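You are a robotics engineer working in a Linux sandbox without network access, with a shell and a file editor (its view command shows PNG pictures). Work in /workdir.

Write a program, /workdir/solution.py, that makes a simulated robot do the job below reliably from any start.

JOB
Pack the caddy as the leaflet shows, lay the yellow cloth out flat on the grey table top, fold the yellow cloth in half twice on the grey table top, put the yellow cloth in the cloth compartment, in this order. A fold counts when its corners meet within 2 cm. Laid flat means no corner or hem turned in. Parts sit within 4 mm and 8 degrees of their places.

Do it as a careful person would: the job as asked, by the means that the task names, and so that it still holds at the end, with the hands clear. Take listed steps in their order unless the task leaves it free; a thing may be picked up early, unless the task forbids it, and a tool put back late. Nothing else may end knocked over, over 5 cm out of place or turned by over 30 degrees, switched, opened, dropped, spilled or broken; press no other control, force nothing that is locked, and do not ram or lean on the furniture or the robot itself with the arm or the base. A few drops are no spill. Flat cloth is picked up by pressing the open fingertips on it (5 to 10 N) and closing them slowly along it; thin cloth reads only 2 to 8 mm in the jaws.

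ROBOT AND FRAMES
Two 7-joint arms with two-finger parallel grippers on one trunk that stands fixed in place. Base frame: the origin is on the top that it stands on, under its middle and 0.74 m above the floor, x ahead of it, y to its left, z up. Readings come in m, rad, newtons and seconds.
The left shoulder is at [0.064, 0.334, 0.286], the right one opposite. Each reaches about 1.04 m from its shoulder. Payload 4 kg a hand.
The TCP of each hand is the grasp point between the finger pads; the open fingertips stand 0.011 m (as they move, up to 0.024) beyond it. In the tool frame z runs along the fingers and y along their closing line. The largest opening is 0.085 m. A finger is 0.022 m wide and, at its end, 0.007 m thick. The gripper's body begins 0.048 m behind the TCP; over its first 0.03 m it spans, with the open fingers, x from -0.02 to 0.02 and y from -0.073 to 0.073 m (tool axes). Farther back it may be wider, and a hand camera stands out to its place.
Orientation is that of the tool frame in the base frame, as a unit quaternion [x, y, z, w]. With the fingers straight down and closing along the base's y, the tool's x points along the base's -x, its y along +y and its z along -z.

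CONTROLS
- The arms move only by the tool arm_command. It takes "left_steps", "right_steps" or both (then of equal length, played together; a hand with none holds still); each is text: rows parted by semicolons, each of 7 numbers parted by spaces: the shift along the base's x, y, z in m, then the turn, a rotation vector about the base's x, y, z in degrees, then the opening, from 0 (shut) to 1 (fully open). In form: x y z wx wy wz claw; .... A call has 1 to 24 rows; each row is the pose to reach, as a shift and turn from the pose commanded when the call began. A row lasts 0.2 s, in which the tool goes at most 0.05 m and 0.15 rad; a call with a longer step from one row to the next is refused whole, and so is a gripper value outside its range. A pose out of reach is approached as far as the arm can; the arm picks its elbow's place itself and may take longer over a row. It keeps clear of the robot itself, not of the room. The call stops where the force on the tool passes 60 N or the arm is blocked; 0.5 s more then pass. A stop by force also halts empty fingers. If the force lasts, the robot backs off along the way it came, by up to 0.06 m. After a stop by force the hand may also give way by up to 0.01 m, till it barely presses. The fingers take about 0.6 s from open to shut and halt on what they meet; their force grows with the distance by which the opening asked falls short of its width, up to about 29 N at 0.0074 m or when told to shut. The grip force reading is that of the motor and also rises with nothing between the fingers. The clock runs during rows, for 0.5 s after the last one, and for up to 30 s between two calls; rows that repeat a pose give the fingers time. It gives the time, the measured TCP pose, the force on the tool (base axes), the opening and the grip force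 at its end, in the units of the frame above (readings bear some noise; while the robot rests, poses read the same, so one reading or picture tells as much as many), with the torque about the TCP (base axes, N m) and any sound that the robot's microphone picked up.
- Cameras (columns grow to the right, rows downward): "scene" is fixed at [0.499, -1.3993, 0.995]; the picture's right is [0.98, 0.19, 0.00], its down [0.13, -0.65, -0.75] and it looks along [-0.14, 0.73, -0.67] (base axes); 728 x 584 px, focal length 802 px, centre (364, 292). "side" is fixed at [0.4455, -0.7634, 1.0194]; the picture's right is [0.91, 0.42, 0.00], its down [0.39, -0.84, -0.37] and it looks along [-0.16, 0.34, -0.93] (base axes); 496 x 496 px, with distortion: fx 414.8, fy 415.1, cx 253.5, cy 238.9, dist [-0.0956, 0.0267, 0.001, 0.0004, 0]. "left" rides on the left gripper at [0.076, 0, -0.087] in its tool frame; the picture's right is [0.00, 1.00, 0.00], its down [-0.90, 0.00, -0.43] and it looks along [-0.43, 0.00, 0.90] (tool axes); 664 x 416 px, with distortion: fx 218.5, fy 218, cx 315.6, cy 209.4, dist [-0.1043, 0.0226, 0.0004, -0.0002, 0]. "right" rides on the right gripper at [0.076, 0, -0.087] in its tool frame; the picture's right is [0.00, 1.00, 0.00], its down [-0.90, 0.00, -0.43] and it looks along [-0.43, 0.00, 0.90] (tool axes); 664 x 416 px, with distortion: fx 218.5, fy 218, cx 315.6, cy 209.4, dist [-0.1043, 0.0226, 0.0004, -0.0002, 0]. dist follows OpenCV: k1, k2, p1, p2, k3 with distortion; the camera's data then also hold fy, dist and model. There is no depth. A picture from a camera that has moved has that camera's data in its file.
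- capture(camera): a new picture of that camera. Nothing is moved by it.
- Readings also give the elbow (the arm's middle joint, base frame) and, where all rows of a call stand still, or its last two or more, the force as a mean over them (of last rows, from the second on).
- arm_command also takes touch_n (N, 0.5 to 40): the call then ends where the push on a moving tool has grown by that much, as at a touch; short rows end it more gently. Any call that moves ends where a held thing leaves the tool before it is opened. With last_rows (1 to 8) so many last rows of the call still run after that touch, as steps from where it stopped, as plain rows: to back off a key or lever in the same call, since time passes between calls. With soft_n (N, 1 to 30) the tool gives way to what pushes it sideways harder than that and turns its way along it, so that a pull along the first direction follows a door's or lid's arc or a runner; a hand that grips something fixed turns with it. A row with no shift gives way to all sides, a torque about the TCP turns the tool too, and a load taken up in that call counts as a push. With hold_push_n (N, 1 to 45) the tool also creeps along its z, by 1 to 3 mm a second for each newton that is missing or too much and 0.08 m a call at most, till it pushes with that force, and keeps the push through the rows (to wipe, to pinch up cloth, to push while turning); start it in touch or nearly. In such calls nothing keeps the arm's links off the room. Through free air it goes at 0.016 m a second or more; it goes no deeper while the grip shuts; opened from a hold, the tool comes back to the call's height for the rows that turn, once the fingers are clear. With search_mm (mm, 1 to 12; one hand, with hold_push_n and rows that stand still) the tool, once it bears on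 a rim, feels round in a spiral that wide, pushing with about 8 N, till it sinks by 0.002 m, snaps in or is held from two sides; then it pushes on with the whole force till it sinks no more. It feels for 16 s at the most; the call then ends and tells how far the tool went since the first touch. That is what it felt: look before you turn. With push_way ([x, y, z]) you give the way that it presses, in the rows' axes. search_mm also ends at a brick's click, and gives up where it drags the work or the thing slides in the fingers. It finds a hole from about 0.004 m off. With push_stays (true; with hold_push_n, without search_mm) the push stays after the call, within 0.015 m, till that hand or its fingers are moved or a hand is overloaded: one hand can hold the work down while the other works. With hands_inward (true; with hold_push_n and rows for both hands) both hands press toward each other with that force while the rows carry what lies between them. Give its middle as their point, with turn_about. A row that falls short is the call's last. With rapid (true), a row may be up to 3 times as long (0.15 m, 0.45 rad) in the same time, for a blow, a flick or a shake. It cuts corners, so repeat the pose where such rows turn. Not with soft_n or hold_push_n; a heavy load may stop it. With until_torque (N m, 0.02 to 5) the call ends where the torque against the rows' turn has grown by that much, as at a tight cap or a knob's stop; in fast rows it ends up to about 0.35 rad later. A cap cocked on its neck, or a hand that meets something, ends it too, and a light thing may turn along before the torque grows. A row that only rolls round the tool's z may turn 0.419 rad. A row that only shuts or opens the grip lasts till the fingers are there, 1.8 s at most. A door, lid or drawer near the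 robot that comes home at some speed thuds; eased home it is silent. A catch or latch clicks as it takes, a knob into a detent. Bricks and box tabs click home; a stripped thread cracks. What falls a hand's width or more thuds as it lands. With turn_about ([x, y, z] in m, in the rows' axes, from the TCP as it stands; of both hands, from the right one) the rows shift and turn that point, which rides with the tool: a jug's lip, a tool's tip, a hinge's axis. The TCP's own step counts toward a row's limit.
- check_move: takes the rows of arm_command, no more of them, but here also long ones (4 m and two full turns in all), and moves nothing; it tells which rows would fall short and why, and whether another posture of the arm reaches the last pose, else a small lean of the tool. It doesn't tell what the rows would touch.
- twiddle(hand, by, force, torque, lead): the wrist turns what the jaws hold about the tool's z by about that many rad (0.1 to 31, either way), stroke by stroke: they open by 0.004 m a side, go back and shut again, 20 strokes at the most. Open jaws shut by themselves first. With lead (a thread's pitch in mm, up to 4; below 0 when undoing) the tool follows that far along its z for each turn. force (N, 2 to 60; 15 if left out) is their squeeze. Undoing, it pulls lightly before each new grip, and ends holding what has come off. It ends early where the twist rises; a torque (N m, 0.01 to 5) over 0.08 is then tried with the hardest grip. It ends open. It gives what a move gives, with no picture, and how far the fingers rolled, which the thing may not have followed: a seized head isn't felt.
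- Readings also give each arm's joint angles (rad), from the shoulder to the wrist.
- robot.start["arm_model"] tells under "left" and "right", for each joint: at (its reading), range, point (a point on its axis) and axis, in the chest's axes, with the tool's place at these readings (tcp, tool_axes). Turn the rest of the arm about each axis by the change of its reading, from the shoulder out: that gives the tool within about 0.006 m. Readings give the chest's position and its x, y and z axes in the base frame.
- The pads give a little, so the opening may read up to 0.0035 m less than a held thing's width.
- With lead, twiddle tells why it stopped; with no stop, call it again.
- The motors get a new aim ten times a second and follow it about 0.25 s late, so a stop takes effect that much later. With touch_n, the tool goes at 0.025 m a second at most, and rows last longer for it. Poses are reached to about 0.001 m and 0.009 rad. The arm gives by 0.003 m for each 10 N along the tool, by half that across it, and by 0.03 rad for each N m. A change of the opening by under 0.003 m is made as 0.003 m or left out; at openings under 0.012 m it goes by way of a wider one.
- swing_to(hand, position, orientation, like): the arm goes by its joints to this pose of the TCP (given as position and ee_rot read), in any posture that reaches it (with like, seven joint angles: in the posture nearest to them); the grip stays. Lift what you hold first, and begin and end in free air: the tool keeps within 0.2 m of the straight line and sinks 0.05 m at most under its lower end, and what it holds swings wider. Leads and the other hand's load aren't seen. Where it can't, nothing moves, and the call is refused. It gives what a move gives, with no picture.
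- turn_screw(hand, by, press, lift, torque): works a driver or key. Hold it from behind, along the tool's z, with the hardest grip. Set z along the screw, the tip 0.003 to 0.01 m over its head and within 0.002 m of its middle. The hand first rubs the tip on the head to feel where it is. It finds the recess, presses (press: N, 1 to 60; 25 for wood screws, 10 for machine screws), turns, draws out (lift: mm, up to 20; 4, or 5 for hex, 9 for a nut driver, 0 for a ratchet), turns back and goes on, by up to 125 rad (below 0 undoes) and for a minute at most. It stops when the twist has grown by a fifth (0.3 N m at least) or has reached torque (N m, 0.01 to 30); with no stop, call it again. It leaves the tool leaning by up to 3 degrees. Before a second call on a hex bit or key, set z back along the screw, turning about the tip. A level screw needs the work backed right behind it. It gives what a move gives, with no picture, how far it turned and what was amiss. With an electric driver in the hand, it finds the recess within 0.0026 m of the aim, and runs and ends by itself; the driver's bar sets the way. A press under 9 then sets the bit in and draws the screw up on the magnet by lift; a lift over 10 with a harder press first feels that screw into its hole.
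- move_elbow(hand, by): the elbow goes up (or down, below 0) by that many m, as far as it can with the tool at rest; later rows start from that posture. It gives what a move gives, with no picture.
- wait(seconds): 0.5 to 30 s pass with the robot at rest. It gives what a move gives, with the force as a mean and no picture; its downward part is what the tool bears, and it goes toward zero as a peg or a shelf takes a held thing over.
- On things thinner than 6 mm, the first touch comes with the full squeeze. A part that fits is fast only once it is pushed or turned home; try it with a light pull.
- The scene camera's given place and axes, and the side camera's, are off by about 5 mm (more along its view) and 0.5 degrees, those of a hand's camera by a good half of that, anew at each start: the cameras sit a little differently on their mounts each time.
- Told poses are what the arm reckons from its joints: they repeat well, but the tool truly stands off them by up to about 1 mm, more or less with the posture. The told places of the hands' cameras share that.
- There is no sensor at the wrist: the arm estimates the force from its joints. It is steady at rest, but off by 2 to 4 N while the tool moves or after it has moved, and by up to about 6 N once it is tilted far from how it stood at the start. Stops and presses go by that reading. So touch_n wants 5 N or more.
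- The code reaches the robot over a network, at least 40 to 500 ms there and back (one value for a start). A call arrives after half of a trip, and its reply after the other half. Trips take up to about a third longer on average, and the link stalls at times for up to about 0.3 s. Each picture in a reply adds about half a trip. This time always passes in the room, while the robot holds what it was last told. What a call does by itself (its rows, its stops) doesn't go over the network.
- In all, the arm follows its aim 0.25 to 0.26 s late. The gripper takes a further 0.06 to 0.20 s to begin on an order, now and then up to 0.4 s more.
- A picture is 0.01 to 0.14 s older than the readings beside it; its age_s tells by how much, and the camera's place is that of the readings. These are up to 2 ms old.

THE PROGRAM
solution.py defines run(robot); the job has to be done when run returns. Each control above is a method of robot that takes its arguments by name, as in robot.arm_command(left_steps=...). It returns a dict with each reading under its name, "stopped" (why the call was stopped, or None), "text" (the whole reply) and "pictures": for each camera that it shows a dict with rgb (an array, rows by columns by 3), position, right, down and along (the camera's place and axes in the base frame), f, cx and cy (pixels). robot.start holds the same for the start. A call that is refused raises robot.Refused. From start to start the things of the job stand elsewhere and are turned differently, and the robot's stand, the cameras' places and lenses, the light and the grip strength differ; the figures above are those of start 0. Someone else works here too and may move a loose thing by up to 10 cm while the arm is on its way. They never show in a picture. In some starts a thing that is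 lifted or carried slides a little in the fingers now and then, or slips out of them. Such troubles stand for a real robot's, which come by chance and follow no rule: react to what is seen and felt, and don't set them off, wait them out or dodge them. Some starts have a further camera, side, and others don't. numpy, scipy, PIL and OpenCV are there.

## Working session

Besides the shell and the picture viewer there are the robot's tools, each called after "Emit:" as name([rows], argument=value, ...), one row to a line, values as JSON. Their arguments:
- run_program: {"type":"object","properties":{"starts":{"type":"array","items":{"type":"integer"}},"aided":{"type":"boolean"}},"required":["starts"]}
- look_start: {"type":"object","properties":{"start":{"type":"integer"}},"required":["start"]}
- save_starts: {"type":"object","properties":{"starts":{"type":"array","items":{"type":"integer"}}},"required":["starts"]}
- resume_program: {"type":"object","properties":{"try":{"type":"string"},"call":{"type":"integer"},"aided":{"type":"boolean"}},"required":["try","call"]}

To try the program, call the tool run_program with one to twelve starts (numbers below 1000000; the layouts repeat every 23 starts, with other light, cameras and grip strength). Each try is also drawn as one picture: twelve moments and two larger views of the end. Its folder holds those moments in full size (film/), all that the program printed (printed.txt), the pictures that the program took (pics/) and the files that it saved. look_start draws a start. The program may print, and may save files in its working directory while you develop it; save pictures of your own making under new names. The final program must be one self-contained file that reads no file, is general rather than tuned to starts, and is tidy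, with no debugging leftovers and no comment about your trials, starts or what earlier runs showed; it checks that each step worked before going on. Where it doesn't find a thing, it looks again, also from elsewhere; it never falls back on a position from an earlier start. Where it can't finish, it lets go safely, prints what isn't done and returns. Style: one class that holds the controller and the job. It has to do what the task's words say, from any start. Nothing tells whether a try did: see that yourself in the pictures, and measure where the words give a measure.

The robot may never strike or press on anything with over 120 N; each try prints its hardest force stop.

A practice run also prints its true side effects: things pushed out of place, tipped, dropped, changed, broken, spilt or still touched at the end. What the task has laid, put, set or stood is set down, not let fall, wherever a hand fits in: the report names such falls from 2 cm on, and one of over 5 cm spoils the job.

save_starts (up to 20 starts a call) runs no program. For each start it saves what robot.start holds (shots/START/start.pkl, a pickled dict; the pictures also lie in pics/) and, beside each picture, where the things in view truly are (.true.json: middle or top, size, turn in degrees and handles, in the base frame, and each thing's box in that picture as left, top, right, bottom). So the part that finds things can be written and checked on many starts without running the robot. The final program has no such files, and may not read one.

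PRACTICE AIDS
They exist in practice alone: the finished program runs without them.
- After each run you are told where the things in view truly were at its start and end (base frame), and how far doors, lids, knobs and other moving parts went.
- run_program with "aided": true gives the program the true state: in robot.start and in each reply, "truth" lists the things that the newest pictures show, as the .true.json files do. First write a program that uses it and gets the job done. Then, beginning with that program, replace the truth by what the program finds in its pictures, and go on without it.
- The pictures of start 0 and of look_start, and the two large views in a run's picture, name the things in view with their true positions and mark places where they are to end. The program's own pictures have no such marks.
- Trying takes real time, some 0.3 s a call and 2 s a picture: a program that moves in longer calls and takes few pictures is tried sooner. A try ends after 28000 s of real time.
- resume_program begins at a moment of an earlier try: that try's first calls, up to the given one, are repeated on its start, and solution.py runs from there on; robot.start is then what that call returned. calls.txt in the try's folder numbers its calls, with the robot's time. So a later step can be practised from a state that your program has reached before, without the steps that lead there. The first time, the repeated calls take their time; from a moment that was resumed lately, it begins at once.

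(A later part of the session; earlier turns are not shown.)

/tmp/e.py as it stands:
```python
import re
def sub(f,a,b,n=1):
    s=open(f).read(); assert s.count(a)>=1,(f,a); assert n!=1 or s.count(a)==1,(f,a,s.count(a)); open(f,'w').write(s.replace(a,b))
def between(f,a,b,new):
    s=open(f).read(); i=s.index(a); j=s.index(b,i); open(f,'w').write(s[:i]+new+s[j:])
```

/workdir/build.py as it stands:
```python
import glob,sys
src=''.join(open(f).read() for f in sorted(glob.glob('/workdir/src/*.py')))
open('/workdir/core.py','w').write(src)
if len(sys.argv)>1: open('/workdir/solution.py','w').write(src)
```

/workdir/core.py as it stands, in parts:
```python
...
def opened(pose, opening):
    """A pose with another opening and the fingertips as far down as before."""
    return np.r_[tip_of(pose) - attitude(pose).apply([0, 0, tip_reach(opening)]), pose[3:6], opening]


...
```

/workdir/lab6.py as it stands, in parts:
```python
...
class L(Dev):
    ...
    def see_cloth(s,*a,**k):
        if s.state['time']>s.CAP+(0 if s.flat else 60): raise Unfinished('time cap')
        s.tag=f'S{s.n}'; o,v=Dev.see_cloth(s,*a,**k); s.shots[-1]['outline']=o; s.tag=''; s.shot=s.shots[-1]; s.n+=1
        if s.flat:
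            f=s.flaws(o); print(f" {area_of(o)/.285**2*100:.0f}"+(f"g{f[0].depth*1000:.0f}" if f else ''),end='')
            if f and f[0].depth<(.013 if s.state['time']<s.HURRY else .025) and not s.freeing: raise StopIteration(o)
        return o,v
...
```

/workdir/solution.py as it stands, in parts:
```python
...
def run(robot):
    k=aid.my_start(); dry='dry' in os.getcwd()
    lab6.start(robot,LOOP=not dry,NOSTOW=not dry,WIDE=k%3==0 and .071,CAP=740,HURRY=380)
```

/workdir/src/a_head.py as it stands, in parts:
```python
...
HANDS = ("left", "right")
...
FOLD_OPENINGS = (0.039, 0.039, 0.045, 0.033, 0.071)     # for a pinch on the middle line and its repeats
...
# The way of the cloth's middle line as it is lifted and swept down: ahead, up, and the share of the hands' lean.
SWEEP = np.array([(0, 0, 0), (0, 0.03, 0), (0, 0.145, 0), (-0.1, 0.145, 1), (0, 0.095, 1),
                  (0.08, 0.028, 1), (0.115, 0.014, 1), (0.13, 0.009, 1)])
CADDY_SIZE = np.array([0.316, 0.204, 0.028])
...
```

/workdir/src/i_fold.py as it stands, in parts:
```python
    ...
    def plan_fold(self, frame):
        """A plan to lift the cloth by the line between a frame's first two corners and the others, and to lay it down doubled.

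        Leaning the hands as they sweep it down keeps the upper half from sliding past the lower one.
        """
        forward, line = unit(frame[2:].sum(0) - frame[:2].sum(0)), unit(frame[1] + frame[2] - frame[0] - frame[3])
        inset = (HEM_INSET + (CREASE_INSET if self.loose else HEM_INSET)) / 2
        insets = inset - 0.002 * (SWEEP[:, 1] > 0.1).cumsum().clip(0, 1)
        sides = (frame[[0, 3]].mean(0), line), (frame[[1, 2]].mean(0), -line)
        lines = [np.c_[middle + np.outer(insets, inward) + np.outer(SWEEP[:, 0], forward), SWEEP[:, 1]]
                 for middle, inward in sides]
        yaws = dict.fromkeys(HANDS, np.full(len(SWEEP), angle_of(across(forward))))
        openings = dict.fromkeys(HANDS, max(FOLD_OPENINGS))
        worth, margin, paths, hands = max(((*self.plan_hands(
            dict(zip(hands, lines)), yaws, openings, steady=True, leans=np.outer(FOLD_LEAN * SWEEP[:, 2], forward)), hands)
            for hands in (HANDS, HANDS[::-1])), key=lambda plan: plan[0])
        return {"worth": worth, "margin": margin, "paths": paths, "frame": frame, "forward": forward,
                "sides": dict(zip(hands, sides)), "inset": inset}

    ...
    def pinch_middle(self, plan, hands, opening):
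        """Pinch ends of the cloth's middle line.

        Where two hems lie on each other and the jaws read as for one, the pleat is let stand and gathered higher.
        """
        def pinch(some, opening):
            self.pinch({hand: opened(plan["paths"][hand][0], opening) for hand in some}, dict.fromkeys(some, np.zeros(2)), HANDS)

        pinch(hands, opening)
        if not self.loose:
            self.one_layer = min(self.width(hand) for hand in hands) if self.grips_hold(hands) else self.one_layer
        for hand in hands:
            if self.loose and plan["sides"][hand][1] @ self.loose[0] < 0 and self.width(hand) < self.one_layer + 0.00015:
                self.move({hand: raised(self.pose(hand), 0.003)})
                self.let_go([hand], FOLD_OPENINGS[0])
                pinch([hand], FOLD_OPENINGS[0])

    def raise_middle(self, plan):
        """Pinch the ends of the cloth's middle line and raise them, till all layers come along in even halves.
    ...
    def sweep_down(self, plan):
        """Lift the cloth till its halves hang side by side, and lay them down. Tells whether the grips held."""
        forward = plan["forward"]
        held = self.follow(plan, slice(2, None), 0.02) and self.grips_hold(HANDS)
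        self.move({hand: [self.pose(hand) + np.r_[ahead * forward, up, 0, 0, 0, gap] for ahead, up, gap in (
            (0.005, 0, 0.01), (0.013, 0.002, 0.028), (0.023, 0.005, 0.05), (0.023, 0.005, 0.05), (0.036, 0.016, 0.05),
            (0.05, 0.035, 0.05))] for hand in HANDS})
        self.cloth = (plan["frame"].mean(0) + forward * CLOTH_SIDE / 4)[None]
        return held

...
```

```bash
cd /workdir; cat > /tmp/ed.py <<'EOF'
exec(open('/tmp/e.py').read())
sub('src/a_head.py','''SWEEP = np.array([(0, 0, 0), (0, 0.03, 0), (0, 0.145, 0), (-0.1, 0.145, 1), (0, 0.095, 1),
                  (0.08, 0.028, 1), (0.115, 0.014, 1), (0.13, 0.009, 1)])''','''SWEEP = np.array([(0, 0, 0), (0, 0.03, 0), (0, 0.145, 0), (-0.11, 0.139, 1), (0, 0.108, 1), (0.045, 0.07, 1),
                  (0.085, 0.028, 1), (0.115, 0.014, 1), (0.13, 0.009, 1)])''')
sub('src/i_fold.py','''        def pinch(some, opening):
            self.pinch({hand: opened(plan["paths"][hand][0], opening) for hand in some}, dict.fromkeys(some, np.zeros(2)), HANDS)

        pinch(hands, opening)
''','''        def pinch(some, opening):
            self.pinch({hand: opened(plan["paths"][hand][0], opening) for hand in some}, dict.fromkeys(some, np.zeros(2)), HANDS)

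        pinch(hands, opening)
        plan["gathered"].update(dict.fromkeys(hands, opening))
''')
sub('src/i_fold.py','''                pinch([hand], FOLD_OPENINGS[0])
''','''                pinch([hand], FOLD_OPENINGS[0])
                plan["gathered"][hand] += FOLD_OPENINGS[0] - 0.008
''')
sub('src/i_fold.py','"inset": inset}','"inset": inset, "gathered": {}}')
sub('src/i_fold.py','''        forward = plan["forward"]
        held = self.follow''','''        forward, slant = plan["forward"], np.arccos(np.minimum(SWEEP[2:, 1] / 0.11, 1))
        for hand, path in plan["paths"].items():    # a hand with more cloth in its jaws keeps nearer to the hems
            more = (plan["gathered"][hand] - FOLD_OPENINGS[0]) / 2
            path[2:, :3] -= more * np.c_[np.outer(np.sin(slant), forward), np.cos(slant)]
        held = self.follow''')
sub('lab6.py',"if f and f[0].depth<(.013 if s.state['time']<s.HURRY else .025)","if f and s.state['time']>s.HURRY and f[0].depth<.02")
EOF
python3 /tmp/ed.py; python3 build.py; sed -i 's/NOSTOW=not dry,//; s/HURRY=380/HURRY=350/' solution.py; python3 dryrun.py 3 -10 .25 .02 | tail -4 & RETRY=1 python3 dryrun.py 14 30 .25 .02 | tail -4; wait; cat solution.py
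```

```text
f2[38]0s m9 L0.3 p 0.2 0.1 o39=20 o71=20 o39=20 l w20 h100,100 t r* w20 h100,100 t-140,-140,141,141
  hang w20,20 z50,50,50,50 | 0,0,50 0,0,50 0,0,50 0,0,50 max 0  | S4 140,141,140,140 1.00 ok
stow[70] | S5 142,142,142,142 1.00 ok max 0 K -54,88,50 -54,88,50 -54,88,50 -54,88,50 max 0 DONE
 end 0s
f2[54]0s m1 L0.3 p 0.1 0.1 o39=20,20 o39=20 l* w20 h100,100 t-140,-140,141,141 r w20 h100,130 t o39=20 r w20 h100,100 t
  hang w20,20 z50,50,50,50 | 0,0,50 0,0,50 0,0,50 0,0,50 max 0  | S4 141,140,140,140 1.00 ok
stow[91] | S5 142,142,142,142 1.00 ok max 0 K -54,88,50 -54,88,50 -54,88,50 -54,88,50 max 0 DONE
 end 0s
import sys; sys.path.insert(0,"/workdir")
import lab6,aid,os
def run(robot):
    k=aid.my_start(); dry='dry' in os.getcwd()
    lab6.start(robot,LOOP=not dry,WIDE=k%3==0 and .071,CAP=740,HURRY=350)
```

Emit:
run_program(starts=[74,75,76,77,78,79,80,81,82,83,84,85], aided=true)

```text
start 74: the program ran to its end; ended at 868 s after 410 calls; force stops 0; side effects: none; picture: runs/080_start74/film.png
truly, at the start (base frame, m): optics caddy middle [0.548, -0.486, 0.014], turned 133.0 degrees; air blower middle [0.5, -0.669, 0.049], turned -67.0 degrees; lens cleaner bottle middle [0.324, -0.576, 0.044], turned -158.0 degrees; swab tube middle [0.438, -0.599, 0.04], turned 111.0 degrees; lens brush middle [0.275, -0.471, 0.037], turned -96.0 degrees; magnifying loupe middle [0.241, -0.37, 0.022], turned 165.0 degrees; blue cover glass pot middle [0.39, -0.674, 0.018], turned 20.0 degrees; orange cover glass pot middle [0.639, -0.719, 0.018], turned -130.0 degrees; yellow cloth middle [0.17, -0.23, 0.016], its own corners [[0.115, -0.227, 0.001], [0.176, -0.221, 0.001], [0.299, -0.22, 0.001], [0.159, -0.3, 0.001]], 23% lying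 open; grey table top top [0.354, -0.212, 0.0], turned -45.0 degrees; cloth compartment top [0.59, -0.532, 0.006], turned 133.0 degrees; leaflet middle [0.619, -0.211, 0.133], turned -41.0 degrees
truly, at the end (base frame, m): optics caddy middle [0.548, -0.486, 0.014], turned 133.0 degrees; air blower middle [0.5, -0.669, 0.049], turned -67.0 degrees; lens cleaner bottle middle [0.324, -0.576, 0.044], turned -158.0 degrees; swab tube middle [0.438, -0.599, 0.04], turned 111.0 degrees; lens brush middle [0.275, -0.471, 0.037], turned -96.0 degrees; magnifying loupe middle [0.241, -0.37, 0.022], turned 165.0 degrees; blue cover glass pot middle [0.39, -0.674, 0.018], turned 20.0 degrees; orange cover glass pot middle [0.639, -0.719, 0.018], turned -130.0 degrees; yellow cloth middle [0.218, 0.01, 0.02], its own corners [[0.202, 0.018, 0.002], [0.253, -0.046, 0.001], [0.263, 0.042, 0.001], [0.274, 0.022, 0.002]], 18% lying open; grey table top top [0.354, -0.212, 0.0], turned -45.0 degrees; cloth compartment top [0.59, -0.532, 0.006], turned 133.0 degrees; leaflet middle [0.619, -0.211, 0.133], turned -41.0 degrees
; 22a 47A 42a 48A 65A 93g17P 96g7P 98g5
flat[127] S7 sides 274 280 277 280 z 1 16 1 6
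f1[127]297s m8 L0.3 p 0.2 0.0 o39=20,20 l w20 h124,127 t-122,113 r w20 h125,119 t-121,119
  hang w20,20 z18,26,17,18 | 8,1,-8 0,0,-2  | S8 289,145,291,143 0.98 ok >-50
f2[165]372s m4 L0.3 p 0.1 0.1 o39=27,20 o39=27 l w27 h133,134 t r* w27 h120,119 t-119,-101,103,117
  hang w27,27 z21,5,1,21 | 12,12,1 -8,-11,5 -11,-4,9 6,3,16 max 30  | S10 157,141,149,146 1.01 BAD
unfold 27a 43; 43A 77A 85A 97g20 HURRY
flat[279] S16 sides 275 279 260 258 z 1 1 1 1 >-30
f1[289]636s m10 L0.3 p 0.1 0.0 o39=20,20 l w20 h126,119 t-121,116 r w20 h124,119 t-120,101
  hang w20,20 z20,18,16,34 | 6,1,1 36,-20,4  | S18 113,205,122,266 1.03 BAD >-4 >3
f2[333]728s m10 L0.3 p 0.1 0.0 o39=8,27 l w8 h131,130 t-19,-6,137 r* w27 h98,0 t5,58 o39=32 r* w32 h97,14 t7,65 o45=32 r* w32 h94,15 t6,72 o33=0 o39=0 r* w0 h0,0 t24 o71=0 o39=0 r* w0 h0,0 t23 MISSNot done: lay out, fold and stow the cloth (time cap).
 end 868s

start 75: the program ran to its end; ended at 753 s after 323 calls; force stops 0; side effects: none; picture: runs/080_start75/film.png
truly, at the start (base frame, m): optics caddy middle [0.532, -0.46, 0.014], turned -45.0 degrees; air blower middle [0.535, -0.745, 0.049], turned -173.0 degrees; lens cleaner bottle middle [0.463, -0.64, 0.044], turned 133.0 degrees; swab tube middle [0.384, -0.512, 0.04], turned -163.0 degrees; lens brush middle [0.236, -0.466, 0.037], turned -119.0 degrees; magnifying loupe middle [0.131, -0.394, 0.022], turned 152.0 degrees; blue cover glass pot middle [0.305, -0.569, 0.018], turned 68.0 degrees; orange cover glass pot middle [0.295, -0.34, 0.018], turned -112.0 degrees; yellow cloth middle [0.118, -0.204, 0.017], its own corners [[0.025, -0.216, 0.001], [0.093, -0.181, 0.001], [0.237, -0.16, 0.001], [0.152, -0.244, 0.001]], 21% lying open; grey table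 top top [0.354, -0.212, 0.0], turned -45.0 degrees; cloth compartment top [0.489, -0.416, 0.006], turned -45.0 degrees; leaflet middle [0.6, -0.172, 0.133], turned -47.0 degrees
truly, at the end (base frame, m): optics caddy middle [0.532, -0.46, 0.014], turned -45.0 degrees; air blower middle [0.535, -0.745, 0.049], turned -173.0 degrees; lens cleaner bottle middle [0.463, -0.64, 0.044], turned 133.0 degrees; swab tube middle [0.384, -0.512, 0.04], turned -163.0 degrees; lens brush middle [0.236, -0.466, 0.037], turned -119.0 degrees; magnifying loupe middle [0.131, -0.394, 0.022], turned 152.0 degrees; blue cover glass pot middle [0.305, -0.569, 0.018], turned 68.0 degrees; orange cover glass pot middle [0.295, -0.34, 0.018], turned -112.0 degrees; yellow cloth middle [0.209, -0.095, 0.013], its own corners [[0.195, 0.034, 0.031], [0.204, -0.114, 0.005], [0.153, -0.154, 0.001], [0.213, 0.035, 0.017]], 31% lying open; grey table top top [0.354, -0.212, 0.0], turned -45.0 degrees; cloth compartment top [0.489, -0.416, 0.006], turned -45.0 degrees; leaflet middle [0.6, -0.172, 0.133], turned -47.0 degrees
; 20a 33A 50A! 37A 67P 74X 86X 82A 86g22> 86A 91g16 HURRY
flat[169] S10 sides 277 226 270 267 z 8 1 1 1 >14
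f1[178]438s m8 L0.3 p 0.0 0.0 o39=21,21 l w21 h117,113 t-79,106 r w21 h123,126 t-109,119
  hang w21,21 z20,31,3,28 | 6,6,0 34,4,0  | S12 285,158,285,144 1.00 BAD
unfold 53A 97g15; 97g15 HURRY
flat[228] S15 sides 280 282 267 263 z 2 1 3 1 >5
f1[238]550s m7 L0.3 p 0.0 0.0 o39=21,21 l w21 h126,126 t-122,121 r w21 h114,108 t-94,103
  hang w21,21 z32,15,16,42 | -7,19,3 6,-1,-2  | S17 74,235,129,232 0.68 BAD
unfold 48; 6 48a 28aNot done: lay out, fold and stow the cloth (time cap).
 end 752s

start 76: the program ran to its end; ended at 782 s after 355 calls; force stops 0; side effects: none; picture: runs/080_start76/film.png
truly, at the start (base frame, m): optics caddy middle [0.519, -0.446, 0.014], turned -46.0 degrees; air blower middle [0.253, -0.414, 0.049], turned -16.0 degrees; lens cleaner bottle middle [0.33, -0.328, 0.044], turned -40.0 degrees; swab tube middle [0.347, -0.594, 0.04], turned 163.0 degrees; lens brush middle [0.278, -0.559, 0.037], turned 138.0 degrees; magnifying loupe middle [0.231, -0.494, 0.022], turned -160.0 degrees; blue cover glass pot middle [0.429, -0.647, 0.018], turned -55.0 degrees; orange cover glass pot middle [0.363, -0.508, 0.018], turned 6.0 degrees; yellow cloth middle [0.169, -0.144, 0.018], its own corners [[0.097, -0.094, 0.001], [0.172, -0.12, 0.001], [0.295, -0.178, 0.001], [0.146, -0.207, 0.001]], 22% lying open; grey table top top [0.354, -0.212, 0.0], turned -45.0 degrees; cloth compartment top [0.476, -0.402, 0.006], turned -46.0 degrees; leaflet middle [0.622, -0.189, 0.133], turned -49.0 degrees
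truly, at the end (base frame, m): optics caddy middle [0.519, -0.446, 0.014], turned -46.0 degrees; air blower middle [0.253, -0.414, 0.049], turned -16.0 degrees; lens cleaner bottle middle [0.33, -0.328, 0.044], turned -40.0 degrees; swab tube middle [0.347, -0.594, 0.04], turned 163.0 degrees; lens brush middle [0.278, -0.559, 0.037], turned 138.0 degrees; magnifying loupe middle [0.231, -0.494, 0.022], turned -160.0 degrees; blue cover glass pot middle [0.429, -0.647, 0.018], turned -55.0 degrees; orange cover glass pot middle [0.363, -0.508, 0.018], turned 6.0 degrees; yellow cloth middle [0.188, -0.082, 0.004], its own corners [[0.095, 0.091, 0.01], [0.343, -0.025, 0.01], [0.283, -0.246, 0.012], [0.043, -0.178, 0.001]], 80% lying open; grey table top top [0.354, -0.212, 0.0], turned -45.0 degrees; cloth compartment top [0.476, -0.402, 0.006], turned -46.0 degrees; leaflet middle [0.624, -0.191, 0.133], turned -49.0 degrees
; 22a 55A 67A 77A 88A 96g14P 98g11s 98g6
flat[129] S7 sides 271 275 285 276 z 1 14 2 3 >11
f1[138]314s m6 L0.3 p 0.0 0.0 o39=20,20 l w20 h116,120 t-115,119 r w20 h122,120 t-123,119
  hang w20,20 z18,23,14,18 | -3,9,-16 4,-7,-2  | S9 71,280,131,262 0.98 BAD
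unfold 33; 33A 45A 93g11 HURRY
flat[209] S13 sides 271 265 264 279 z 2 10 19 1 >-1
f1[218]476s m13 L0.3 p 0.0 0.0 o39=20,20 l w20 h114,121 t-117,117 r w20 h124,116 t-122,114
  hang w20,20 z19,23,19,20 | 1,7,-13 4,-3,-6  | S15 285,142,287,145 1.00 ok
f2[247]515s m4 L0.3 p 0.1 0.1 o39=29,20 o39=29 l w29 h116,125 t r* w29 h109,114 t-104,-102,96,115
  hang w29,29 z4,23,25,8 | -8,-5,1 11,8,1 -9,-13,2 5,10,14 max 29  | S16 149,146,150,149 0.98 BAD
unfold 26a 31; 31a 37A 41ANot done: lay out, fold and stow the cloth (time cap).
 end 782s

start 77: the program ran to its end; ended at 755 s after 350 calls; force stops 0; side effects: none; picture: runs/080_start77/film.png
truly, at the start (base frame, m): optics caddy middle [0.501, -0.44, 0.014], turned -47.0 degrees; air blower middle [0.644, -0.646, 0.049], turned 70.0 degrees; lens cleaner bottle middle [0.356, -0.508, 0.044], turned -176.0 degrees; swab tube middle [0.228, -0.43, 0.04], turned -159.0 degrees; lens brush middle [0.451, -0.688, 0.037], turned -91.0 degrees; magnifying loupe middle [0.321, -0.588, 0.022], turned -53.0 degrees; blue cover glass pot middle [0.209, -0.365, 0.018], turned -42.0 degrees; orange cover glass pot middle [0.376, -0.654, 0.018], turned -74.0 degrees; yellow cloth middle [0.145, -0.167, 0.018], its own corners [[0.084, -0.135, 0.001], [0.142, -0.139, 0.008], [0.267, -0.221, 0.001], [0.146, -0.207, 0.004]], 19% lying open; grey table top top [0.354, -0.212, 0.0], turned -45.0 degrees; cloth compartment top [0.459, -0.394, 0.006], turned -47.0 degrees; leaflet middle [0.669, -0.234, 0.133], turned -50.0 degrees
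truly, at the end (base frame, m): optics caddy middle [0.501, -0.44, 0.014], turned -47.0 degrees; air blower middle [0.644, -0.646, 0.049], turned 70.0 degrees; lens cleaner bottle middle [0.356, -0.508, 0.044], turned -176.0 degrees; swab tube middle [0.228, -0.43, 0.04], turned -159.0 degrees; lens brush middle [0.451, -0.688, 0.037], turned -91.0 degrees; magnifying loupe middle [0.321, -0.588, 0.022], turned -53.0 degrees; blue cover glass pot middle [0.209, -0.365, 0.018], turned -42.0 degrees; orange cover glass pot middle [0.376, -0.654, 0.018], turned -74.0 degrees; yellow cloth middle [0.206, 0.003, 0.008], its own corners [[0.251, -0.031, 0.001], [0.155, -0.177, 0.001], [0.23, -0.039, 0.003], [0.219, 0.201, 0.001]], 58% lying open; grey table top top [0.354, -0.212, 0.0], turned -45.0 degrees; cloth compartment top [0.459, -0.394, 0.006], turned -47.0 degrees; leaflet middle [0.669, -0.234, 0.133], turned -50.0 degrees
; 19a 40A 46A 43A 91g18> 91g22X 97g9s 97g8s 97g5
flat[129] S8 sides 267 277 281 282 z 1 11 1 1 >-7
f1[138]328s m8 L0.3 p 0.0 0.0 o39=20,20 l w20 h112,119 t-117,119 r w20 h122,121 t-118,114
  hang w20,20 z18,24,20,20 | 6,-3,-2 4,2,0  | S10 131,152,156,115 1.03 BAD
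unfold 23; 23a 35A 44A 70A 97g7 HURRY
flat[260] S16 sides 272 275 276 279 z 4 2 8 1 >-17
f1[269]592s m20 L0.3 p 0.0 0.1 o39=20,16 l w20 h103,134 t-108,129 r w16 h113,129 t-109,119 o39=24 l w20 h105,119 t-110,115
  hang w20,16 z36,20,23,23 | -15,-9,5 5,10,-3  | S18 141,290,129,288 0.99 BAD
f2[302]648s m9 L0.3 p 0.3 0.0 o39=28,20 l* w28 h111,119 t-118,-106,116,124 r w20 h126,116 t122
  hang w28,20 z21,24,19,32 | 5,-24,1 -3,-5,1 -7,13,1 6,16,2 max 40  | S19 132,119,129,145 1.07 BAD
unfold 22a 23a!Not done: lay out, fold and stow the cloth (time cap).
 end 755s

start 78: the program ran to its end; ended at 770 s after 299 calls; force stops 0; side effects: none; picture: runs/080_start78/film.png
truly, at the start (base frame, m): optics caddy middle [0.518, -0.438, 0.014], turned -48.0 degrees; air blower middle [0.532, -0.684, 0.049], turned 76.0 degrees; lens cleaner bottle middle [0.212, -0.45, 0.044], turned -111.0 degrees; swab tube middle [0.479, -0.723, 0.04], turned 127.0 degrees; lens brush middle [0.271, -0.471, 0.037], turned 41.0 degrees; magnifying loupe middle [0.207, -0.537, 0.022], turned -85.0 degrees; blue cover glass pot middle [0.465, -0.636, 0.018], turned -145.0 degrees; orange cover glass pot middle [0.396, -0.555, 0.018], turned -142.0 degrees; yellow cloth middle [0.143, -0.167, 0.019], its own corners [[0.059, -0.178, 0.001], [0.142, -0.197, 0.001], [0.278, -0.154, 0.001], [0.154, -0.221, 0.001]], 21% lying open; grey table top top [0.354, -0.212, 0.0], turned -45.0 degrees; cloth compartment top [0.477, -0.392, 0.006], turned -48.0 degrees; leaflet middle [0.646, -0.212, 0.133], turned -51.0 degrees
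truly, at the end (base frame, m): optics caddy middle [0.518, -0.438, 0.014], turned -48.0 degrees; air blower middle [0.532, -0.684, 0.049], turned 76.0 degrees; lens cleaner bottle middle [0.212, -0.45, 0.044], turned -111.0 degrees; swab tube middle [0.479, -0.723, 0.04], turned 127.0 degrees; lens brush middle [0.271, -0.471, 0.037], turned 41.0 degrees; magnifying loupe middle [0.207, -0.537, 0.022], turned -85.0 degrees; blue cover glass pot middle [0.465, -0.636, 0.018], turned -145.0 degrees; orange cover glass pot middle [0.396, -0.555, 0.018], turned -142.0 degrees; yellow cloth middle [0.239, -0.069, 0.005], its own corners [[0.161, -0.127, 0.001], [0.287, -0.144, 0.002], [0.382, 0.064, 0.004], [0.129, 0.048, 0.001]], 70% lying open; grey table top top [0.354, -0.212, 0.0], turned -45.0 degrees; cloth compartment top [0.477, -0.392, 0.006], turned -48.0 degrees; leaflet middle [0.646, -0.212, 0.133], turned -51.0 degrees
; 21A 28A 93g28> 90g24s 96g8P 97g8s 97g9
flat[95] S6 sides 283 276 277 274 z 2 3 3 1 >-17
f1[105]278s m13 L0.3 p 0.0 0.0 o39=19,19 l w19 h116,123 t-119,115 r w19 h123,124 t-118,118
  hang w19,19 z20,17,19,19 | 2,4,-1 0,-3,-2  | S8 294,142,282,142 1.00 ok
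f2[130]326s m3 L0.3 p 0.1 0.1 o39=27 o71=27 l w27 h119,119 t r* w27 h113,111 t-104,-103,102,108
  hang w27,27 z3,17,19,17 | 8,4,1 -10,-14,2 0,5,6 1,5,6 max 25  | S9 141,145,148,145 0.99 ok
stow[153] | S10 154,154,113,123 1.05 BAD max 16 K -52,64,16 -56,55,10 -65,57,15 -51,50,7 max 16 redo

unfold 23a 46; 45A 58a 33A! 23a 34A 71ANot done: lay out, fold and stow the cloth (time cap).
 end 770s

start 79: the program ran to its end; ended at 815 s after 303 calls; force stops 1, the hardest at 60 N; side effects: none; picture: runs/080_start79/film.png
truly, at the start (base frame, m): optics caddy middle [0.411, -0.376, 0.014], turned -43.0 degrees; air blower middle [0.587, -0.709, 0.049], turned -5.0 degrees; lens cleaner bottle middle [0.244, -0.449, 0.044], turned -147.0 degrees; swab tube middle [0.284, -0.53, 0.04], turned 171.0 degrees; lens brush middle [0.486, -0.725, 0.037], turned 168.0 degrees; magnifying loupe middle [0.356, -0.573, 0.022], turned 50.0 degrees; blue cover glass pot middle [0.412, -0.653, 0.018], turned 136.0 degrees; orange cover glass pot middle [0.624, -0.533, 0.018], turned -45.0 degrees; yellow cloth middle [0.145, -0.157, 0.017], its own corners [[0.065, -0.112, 0.001], [0.135, -0.14, 0.001], [0.273, -0.175, 0.001], [0.136, -0.218, 0.001]], 22% lying open; grey table top top [0.354, -0.212, 0.0], turned -45.0 degrees; cloth compartment top [0.366, -0.334, 0.006], turned -43.0 degrees; leaflet middle [0.571, -0.115, 0.133], turned -42.0 degrees
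truly, at the end (base frame, m): optics caddy middle [0.411, -0.376, 0.014], turned -43.0 degrees; air blower middle [0.587, -0.709, 0.049], turned -5.0 degrees; lens cleaner bottle middle [0.244, -0.449, 0.044], turned -147.0 degrees; swab tube middle [0.284, -0.53, 0.04], turned 171.0 degrees; lens brush middle [0.486, -0.725, 0.037], turned 168.0 degrees; magnifying loupe middle [0.356, -0.573, 0.022], turned 50.0 degrees; blue cover glass pot middle [0.412, -0.653, 0.018], turned 136.0 degrees; orange cover glass pot middle [0.624, -0.533, 0.018], turned -45.0 degrees; yellow cloth middle [0.288, 0.168, 0.015], its own corners [[0.24, 0.203, 0.001], [0.337, 0.147, 0.001], [0.322, 0.155, 0.001], [0.238, 0.156, 0.011]], 26% lying open; grey table top top [0.354, -0.212, 0.0], turned -45.0 degrees; cloth compartment top [0.366, -0.334, 0.006], turned -43.0 degrees; leaflet middle [0.574, -0.116, 0.133], turned -43.0 degrees
; 21a 32A 48A 93g32> 93g24P 93g20s 93g16X 93g17X 92g19 HURRY
flat[129] S8 sides 281 227 273 280 z 5 1 1 9 >15 >4
f1[147]418s m6 L0.3 p 0.2 0.0 o39=20,20 l w20 h130,130 t-118,116 r w20 h122,108 t-120,101
  hang w20,20 z20,38,15,17 | 25,-26,-5 0,0,-9  | S11 153,257,145,235 0.79 BAD
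unfold 35; 35a 45A 40A 86g35> 88g34s 93g16 HURRY
flat[256] S18 sides 267 275 255 260 z 5 1 1 13 >4
f1[267]730s m13 L0.3 p 0.2 0.0 o39=20,16 l w20 h128,127 t-115,101 r w16 h120,118 t-120,117
  hang w20,16 z23,20,22,23 | 8,7,0 12,-12,-19  | S20 198,273,183,260 0.80 BAD
unfoldNot done: lay out, fold and stow the cloth (time cap).
 end 815s

start 80: the program ran to its end; ended at 758 s after 322 calls; force stops 0; side effects: none; picture: runs/080_start80/film.png
truly, at the start (base frame, m): optics caddy middle [0.477, -0.429, 0.014], turned -43.0 degrees; air blower middle [0.28, -0.481, 0.049], turned -8.0 degrees; lens cleaner bottle middle [0.452, -0.686, 0.044], turned 139.0 degrees; swab tube middle [0.381, -0.656, 0.04], turned -22.0 degrees; lens brush middle [0.527, -0.665, 0.037], turned 41.0 degrees; magnifying loupe middle [0.181, -0.444, 0.022], turned -2.0 degrees; blue cover glass pot middle [0.343, -0.607, 0.018], turned -133.0 degrees; orange cover glass pot middle [0.663, -0.68, 0.018], turned -84.0 degrees; yellow cloth middle [0.16, -0.147, 0.017], its own corners [[0.073, -0.16, 0.001], [0.14, -0.139, 0.001], [0.288, -0.116, 0.001], [0.18, -0.174, 0.012]], 19% lying open; grey table top top [0.354, -0.212, 0.0], turned -45.0 degrees; cloth compartment top [0.432, -0.386, 0.006], turned -43.0 degrees; leaflet middle [0.601, -0.227, 0.133], turned -46.0 degrees
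truly, at the end (base frame, m): optics caddy middle [0.477, -0.429, 0.014], turned -43.0 degrees; air blower middle [0.28, -0.481, 0.049], turned -8.0 degrees; lens cleaner bottle middle [0.452, -0.686, 0.044], turned 139.0 degrees; swab tube middle [0.381, -0.656, 0.04], turned -22.0 degrees; lens brush middle [0.527, -0.665, 0.037], turned 41.0 degrees; magnifying loupe middle [0.181, -0.444, 0.022], turned -2.0 degrees; blue cover glass pot middle [0.343, -0.607, 0.018], turned -133.0 degrees; orange cover glass pot middle [0.663, -0.68, 0.018], turned -84.0 degrees; yellow cloth middle [0.243, -0.004, 0.004], its own corners [[0.312, -0.1, 0.001], [0.399, 0.081, 0.008], [0.145, 0.162, 0.009], [0.094, -0.094, 0.001]], 88% lying open; grey table top top [0.354, -0.212, 0.0], turned -45.0 degrees; cloth compartment top [0.432, -0.386, 0.006], turned -43.0 degrees; leaflet middle [0.601, -0.227, 0.133], turned -46.0 degrees
; 19A 23a 43A 40A 89g24> 91g23s 95g15P 96g13s 97g10s 97g6 HURRY
flat[143] S9 sides 275 274 276 285 z 6 9 16 1 >6
f1[152]373s m15 L0.3 p 0.1 0.1 o39=19,19 l w19 h132,118 t-119,120 r w19 h125,121 t-119,120
  hang w19,19 z20,18,21,22 | 5,13,-9 3,-2,-9  | S11 287,143,287,145 0.98 ok >-85
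f2[189]458s m5 L0.3 p 0.1 0.1 o39=30,19 l* w27 h110,128 t-113,-98,117,118 r w19 h111,128 t
  hang w27,19 z25,35,28,19 | -5,10,1 4,21,1 -5,-18,5 6,-13,14 max 40  | S13 151,132,137,172 1.02 BAD
unfold 27a 38; 38A 67A 75A 88g47> 85ANot done: lay out, fold and stow the cloth (time cap).
 end 758s

start 81: the program ran to its end; ended at 804 s after 415 calls; force stops 0; side effects: none; picture: runs/080_start81/film.png
truly, at the start (base frame, m): optics caddy middle [0.52, -0.439, 0.014], turned -47.0 degrees; air blower middle [0.649, -0.655, 0.049], turned -101.0 degrees; lens cleaner bottle middle [0.267, -0.437, 0.044], turned 1.0 degrees; swab tube middle [0.18, -0.441, 0.04], turned -17.0 degrees; lens brush middle [0.328, -0.527, 0.037], turned -32.0 degrees; magnifying loupe middle [0.197, -0.368, 0.022], turned 10.0 degrees; blue cover glass pot middle [0.237, -0.503, 0.018], turned 150.0 degrees; orange cover glass pot middle [0.448, -0.645, 0.018], turned 112.0 degrees; yellow cloth middle [0.196, -0.173, 0.018], its own corners [[0.107, -0.186, 0.001], [0.173, -0.155, 0.001], [0.326, -0.14, 0.001], [0.212, -0.205, 0.007]], 20% lying open; grey table top top [0.354, -0.212, 0.0], turned -45.0 degrees; cloth compartment top [0.478, -0.394, 0.006], turned -47.0 degrees; leaflet middle [0.58, -0.13, 0.133], turned -45.0 degrees
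truly, at the end (base frame, m): optics caddy middle [0.52, -0.439, 0.014], turned -47.0 degrees; air blower middle [0.649, -0.655, 0.049], turned -101.0 degrees; lens cleaner bottle middle [0.267, -0.437, 0.044], turned 1.0 degrees; swab tube middle [0.18, -0.441, 0.04], turned -17.0 degrees; lens brush middle [0.328, -0.527, 0.037], turned -32.0 degrees; magnifying loupe middle [0.197, -0.368, 0.022], turned 10.0 degrees; blue cover glass pot middle [0.237, -0.503, 0.018], turned 150.0 degrees; orange cover glass pot middle [0.448, -0.645, 0.018], turned 112.0 degrees; yellow cloth middle [0.303, 0.165, 0.017], its own corners [[0.266, 0.205, 0.001], [0.283, 0.226, 0.001], [0.33, 0.133, 0.001], [0.317, 0.139, 0.001]], 23% lying open; grey table top top [0.354, -0.212, 0.0], turned -45.0 degrees; cloth compartment top [0.478, -0.394, 0.006], turned -47.0 degrees; leaflet middle [0.58, -0.13, 0.133], turned -45.0 degrees
; 19A 26a 26a 33A 63A 93g29> 94g13s 94g12 HURRY
flat[208] S7 sides 272 251 276 277 z 9 1 1 1 >18
f1[217]385s m1 L0.3 p 0.0 0.0 o39=19,19 l w19 h119,128 t-119,122 r w19 h125,123 t-119,113
  hang w19,19 z19,20,16,18 | 10,-7,-9 6,10,6  | S9 85,262,117,259 0.89 BAD
unfold 29; 29a 29a 29a 29a 44A 71A 72A 93g11 HURRY
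flat[367] S18 sides 277 281 277 269 z 4 1 11 2 >18
f1[376]731s m5 L0.3 p 0.1 0.0 o39=19,19 l w19 h123,128 t-122,120 r w19 h123,123 t-119,121
  hang w19,19 z17,17,17,16 | 3,9,-3 1,-6,-7  | S20 167,283,140,299 0.86 BAD >7 >4 >-0
unfoldNot done: lay out, fold and stow the cloth (time cap).
 end 804s

start 82: the program ran to its end; ended at 756 s after 332 calls; force stops 0; side effects: none; picture: runs/080_start82/film.png
truly, at the start (base frame, m): optics caddy middle [0.505, -0.438, 0.014], turned -50.0 degrees; air blower middle [0.58, -0.691, 0.049], turned 110.0 degrees; lens cleaner bottle middle [0.262, -0.354, 0.044], turned 55.0 degrees; swab tube middle [0.517, -0.723, 0.04], turned -164.0 degrees; lens brush middle [0.392, -0.668, 0.037], turned -77.0 degrees; magnifying loupe middle [0.156, -0.416, 0.022], turned -71.0 degrees; blue cover glass pot middle [0.325, -0.488, 0.018], turned 129.0 degrees; orange cover glass pot middle [0.405, -0.595, 0.018], turned -96.0 degrees; yellow cloth middle [0.14, -0.243, 0.016], its own corners [[0.083, -0.2, 0.001], [0.145, -0.255, 0.002], [0.269, -0.294, 0.001], [0.124, -0.297, 0.001]], 21% lying open; grey table top top [0.354, -0.212, 0.0], turned -45.0 degrees; cloth compartment top [0.466, -0.391, 0.006], turned -50.0 degrees; leaflet middle [0.653, -0.217, 0.133], turned -47.0 degrees
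truly, at the end (base frame, m): optics caddy middle [0.505, -0.438, 0.014], turned -50.0 degrees; air blower middle [0.58, -0.691, 0.049], turned 110.0 degrees; lens cleaner bottle middle [0.262, -0.354, 0.044], turned 55.0 degrees; swab tube middle [0.517, -0.723, 0.04], turned -164.0 degrees; lens brush middle [0.392, -0.668, 0.037], turned -77.0 degrees; magnifying loupe middle [0.156, -0.416, 0.022], turned -71.0 degrees; blue cover glass pot middle [0.325, -0.488, 0.018], turned 129.0 degrees; orange cover glass pot middle [0.405, -0.595, 0.018], turned -96.0 degrees; yellow cloth middle [0.232, -0.017, 0.009], its own corners [[0.197, -0.198, 0.001], [0.209, 0.02, 0.005], [0.278, 0.153, 0.022], [0.209, -0.017, 0.001]], 36% lying open; grey table top top [0.354, -0.212, 0.0], turned -45.0 degrees; cloth compartment top [0.466, -0.391, 0.006], turned -50.0 degrees; leaflet middle [0.653, -0.217, 0.133], turned -47.0 degrees
; 21a 48A 45A! 27a 27A 84P 90g52> 89g54s 89g53 [S8Z 62A] 99g9 HURRY
flat[176] S10 sides 283 282 275 268 z 12 1 3 10 >6
f1[186]439s m7 L0.3 p 0.0 0.0 o39=20,20 l w20 h121,118 t-115,113 r w20 h121,123 t-122,119
  hang w20,20 z27,18,16,25 | -3,12,-14 4,-1,-1  | S12 289,142,290,146 0.99 ok
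f2[209]468s m5 L0.3 p 0.1 0.1 o39=28,32 l w28 h116,119 t r* w32 h123,123 t-122,-122,109,120
  hang w28,32 z16,16,17,31 | 19,-7,0 -5,-1,4 -7,2,6 -7,6,7 max 29  | S13 148,147,146,145 0.98 ok
stow[233] | S14 150,150,133,131 1.01 ok max 25 K -58,52,29 -64,64,22 -65,70,35 -64,45,7 max 25 DONE

unfold 25a 21a 24a; 51A 42aNot done: lay out, fold and stow the cloth (time cap).
 end 756s

start 83: the program ran to its end; ended at 756 s after 353 calls; force stops 0; side effects: none; picture: runs/080_start83/film.png
truly, at the start (base frame, m): optics caddy middle [0.485, -0.4, 0.014], turned -44.0 degrees; air blower middle [0.571, -0.626, 0.049], turned -153.0 degrees; lens cleaner bottle middle [0.343, -0.595, 0.044], turned -175.0 degrees; swab tube middle [0.519, -0.694, 0.04], turned 105.0 degrees; lens brush middle [0.416, -0.567, 0.037], turned -106.0 degrees; magnifying loupe middle [0.265, -0.398, 0.022], turned 43.0 degrees; blue cover glass pot middle [0.552, -0.766, 0.018], turned 135.0 degrees; orange cover glass pot middle [0.322, -0.508, 0.018], turned -165.0 degrees; yellow cloth middle [0.192, -0.175, 0.017], its own corners [[0.122, -0.129, 0.001], [0.193, -0.181, 0.001], [0.316, -0.208, 0.001], [0.193, -0.228, 0.001]], 21% lying open; grey table top top [0.354, -0.212, 0.0], turned -45.0 degrees; cloth compartment top [0.44, -0.357, 0.006], turned -44.0 degrees; leaflet middle [0.558, -0.142, 0.133], turned -40.0 degrees
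truly, at the end (base frame, m): optics caddy middle [0.485, -0.4, 0.014], turned -44.0 degrees; air blower middle [0.571, -0.626, 0.049], turned -153.0 degrees; lens cleaner bottle middle [0.343, -0.595, 0.044], turned -175.0 degrees; swab tube middle [0.519, -0.694, 0.04], turned 105.0 degrees; lens brush middle [0.416, -0.567, 0.037], turned -106.0 degrees; magnifying loupe middle [0.265, -0.398, 0.022], turned 43.0 degrees; blue cover glass pot middle [0.552, -0.766, 0.018], turned 135.0 degrees; orange cover glass pot middle [0.322, -0.508, 0.018], turned -165.0 degrees; yellow cloth middle [0.195, 0.127, 0.002], its own corners [[0.165, -0.073, 0.006], [0.008, 0.152, 0.001], [0.222, 0.326, 0.008], [0.368, 0.107, 0.001]], 96% lying open; grey table top top [0.354, -0.212, 0.0], turned -45.0 degrees; cloth compartment top [0.44, -0.357, 0.006], turned -44.0 degrees; leaflet middle [0.566, -0.144, 0.133], turned -41.0 degrees
; 21a 35A 56A 95g19> 95g17X 96g17s 95g15s 95g17P 97g13 [S8Z 64s 64A] 94g13 HURRY
flat[171] S11 sides 259 271 275 273 z 2 7 1 10
f1[171]372s m9 L0.3 p 0.1 0.1 o39=22,22 l w22 h119,115 t-116,114 r w22 h124,122 t-121,118
  hang w22,22 z20,22,20,20 | 3,0,-9 1,-5,-9  | S12 145,284,145,287 0.99 ok >1 >10 >4
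f2[215]469s m1 L0.3 p 0.2 0.0 o39=22,29 o39=22 l* w22 h121,125 t-120,-103,102,125 r w29 h132,128 t
  hang w22,29 z1,1,20,20 | 9,20,1 -11,-23,2 10,24,3 -8,-22,4 max 51  | S16 174,143,143,157 0.98 BAD
unfold 28a 39; 39A 40A 69A 88g45> 93g22XNot done: lay out, fold and stow the cloth (time cap).
 end 756s

start 84: the program ran to its end; ended at 747 s after 306 calls; force stops 0; side effects: none; picture: runs/080_start84/film.png
truly, at the start (base frame, m): optics caddy middle [0.517, -0.444, 0.014], turned -45.0 degrees; air blower middle [0.416, -0.566, 0.049], turned 168.0 degrees; lens cleaner bottle middle [0.306, -0.334, 0.044], turned 116.0 degrees; swab tube middle [0.61, -0.705, 0.04], turned -43.0 degrees; lens brush middle [0.169, -0.359, 0.037], turned -110.0 degrees; magnifying loupe middle [0.304, -0.582, 0.022], turned -10.0 degrees; blue cover glass pot middle [0.326, -0.469, 0.018], turned 83.0 degrees; orange cover glass pot middle [0.466, -0.688, 0.018], turned 113.0 degrees; yellow cloth middle [0.19, -0.188, 0.021], its own corners [[0.112, -0.167, 0.001], [0.188, -0.192, 0.001], [0.319, -0.215, 0.001], [0.167, -0.176, 0.052]], 18% lying open; grey table top top [0.354, -0.212, 0.0], turned -45.0 degrees; cloth compartment top [0.474, -0.4, 0.006], turned -45.0 degrees; leaflet middle [0.59, -0.16, 0.133], turned -52.0 degrees
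truly, at the end (base frame, m): optics caddy middle [0.517, -0.444, 0.014], turned -45.0 degrees; air blower middle [0.416, -0.566, 0.049], turned 168.0 degrees; lens cleaner bottle middle [0.306, -0.334, 0.044], turned 116.0 degrees; swab tube middle [0.61, -0.705, 0.04], turned -43.0 degrees; lens brush middle [0.169, -0.359, 0.037], turned -110.0 degrees; magnifying loupe middle [0.304, -0.582, 0.022], turned -10.0 degrees; blue cover glass pot middle [0.326, -0.469, 0.018], turned 83.0 degrees; orange cover glass pot middle [0.466, -0.688, 0.018], turned 113.0 degrees; yellow cloth middle [0.217, 0.025, 0.008], its own corners [[0.207, 0.219, 0.015], [0.224, 0.073, 0.012], [0.222, -0.136, 0.012], [0.181, -0.028, 0.005]], 44% lying open; grey table top top [0.354, -0.212, 0.0], turned -45.0 degrees; cloth compartment top [0.474, -0.4, 0.006], turned -45.0 degrees; leaflet middle [0.59, -0.16, 0.133], turned -52.0 degrees
; 18a 25A 25A 75P 78X 82X 75A 80A 93g28> 92g31s 95g19 HURRY
flat[150] S10 sides 262 252 272 270 z 1 1 7 15
f1[150]369s m5 L0.3 p 0.0 0.0 o39=15,20 l w15 h121,143 t-114,120 r w20 h128,121 t-104,121 o39=20 l w20 h126,132 t-119,110
  hang w20,20 z18,30,20,24 | -12,25,-2 10,-3,-7  | S11 290,144,287,141 0.99 ok >-85
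f2[190]474s m3 L0.3 p 0.1 0.1 o39=15 o71=29 l* w29 h109,114 t-94,-67,98,99 r w15 h131,127 t
  hang w29,15 z15,53,26,21 | -16,2,1 2,7,1 -6,-5,3 20,-3,8 max 36  | S13 147,140,151,145 1.03 BAD
unfold 27a 26a 40; 40A 40a 42aNot done: lay out, fold and stow the cloth (time cap).
 end 746s

start 85: the program ran to its end; ended at 765 s after 342 calls; force stops 0; side effects: none; picture: runs/080_start85/film.png
truly, at the start (base frame, m): optics caddy middle [0.473, -0.422, 0.014], turned -40.0 degrees; air blower middle [0.556, -0.707, 0.049], turned -114.0 degrees; lens cleaner bottle middle [0.323, -0.546, 0.044], turned -150.0 degrees; swab tube middle [0.326, -0.626, 0.04], turned -104.0 degrees; lens brush middle [0.303, -0.306, 0.037], turned -50.0 degrees; magnifying loupe middle [0.297, -0.483, 0.022], turned -22.0 degrees; blue cover glass pot middle [0.187, -0.437, 0.018], turned 162.0 degrees; orange cover glass pot middle [0.424, -0.64, 0.018], turned 62.0 degrees; yellow cloth middle [0.126, -0.145, 0.02], its own corners [[0.044, -0.106, 0.001], [0.129, -0.143, 0.001], [0.257, -0.172, 0.001], [0.095, -0.225, 0.001]], 23% lying open; grey table top top [0.354, -0.212, 0.0], turned -45.0 degrees; cloth compartment top [0.425, -0.382, 0.006], turned -40.0 degrees; leaflet middle [0.638, -0.209, 0.133], turned -44.0 degrees
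truly, at the end (base frame, m): optics caddy middle [0.473, -0.422, 0.014], turned -40.0 degrees; air blower middle [0.556, -0.707, 0.049], turned -114.0 degrees; lens cleaner bottle middle [0.323, -0.546, 0.044], turned -150.0 degrees; swab tube middle [0.326, -0.626, 0.04], turned -104.0 degrees; lens brush middle [0.303, -0.306, 0.037], turned -50.0 degrees; magnifying loupe middle [0.297, -0.483, 0.022], turned -22.0 degrees; blue cover glass pot middle [0.187, -0.437, 0.018], turned 162.0 degrees; orange cover glass pot middle [0.424, -0.64, 0.018], turned 62.0 degrees; yellow cloth middle [0.392, -0.097, 0.006], its own corners [[0.291, -0.195, 0.011], [0.291, -0.152, 0.001], [0.453, 0.061, 0.007], [0.427, 0.042, 0.001]], 33% lying open; grey table top top [0.354, -0.212, 0.0], turned -45.0 degrees; cloth compartment top [0.425, -0.382, 0.006], turned -40.0 degrees; leaflet middle [0.639, -0.209, 0.133], turned -45.0 degrees
; 24a 43A 54A 94g28> 94g34s 95g29s 95g29s 95g30 [S7Z 63s 64A] 100g9 HURRY
flat[167] S10 sides 272 270 280 281 z 1 6 1 2 >7
f1[177]414s m10 L0.3 p 0.0 0.0 o39=19,19 l w19 h117,124 t-121,109 r w19 h125,123 t-118,119
  hang w19,19 z15,28,19,18 | 15,-14,0 1,2,-4  | S12 287,145,292,143 1.00 ok
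f2[204]450s m5 L0.3 p 0.1 0.1 o39=32,35 l w32 h120,125 t r* w35 h123,125 t-119,-116,107,120
  hang w32,35 z19,26,16,23 | 1,7,1 -6,2,2 8,-9,3 -3,0,9 max 18  | S13 146,147,147,145 0.99 ok
stow[222] | S14 150,146,108,115 1.11 BAD max 24 K -59,62,17 -46,61,32 -67,72,32 -58,65,36 max 24 redo

unfold 22a 36; 36A 30a 38A 33a!Not done: lay out, fold and stow the cloth (time cap).
 end 765s
```

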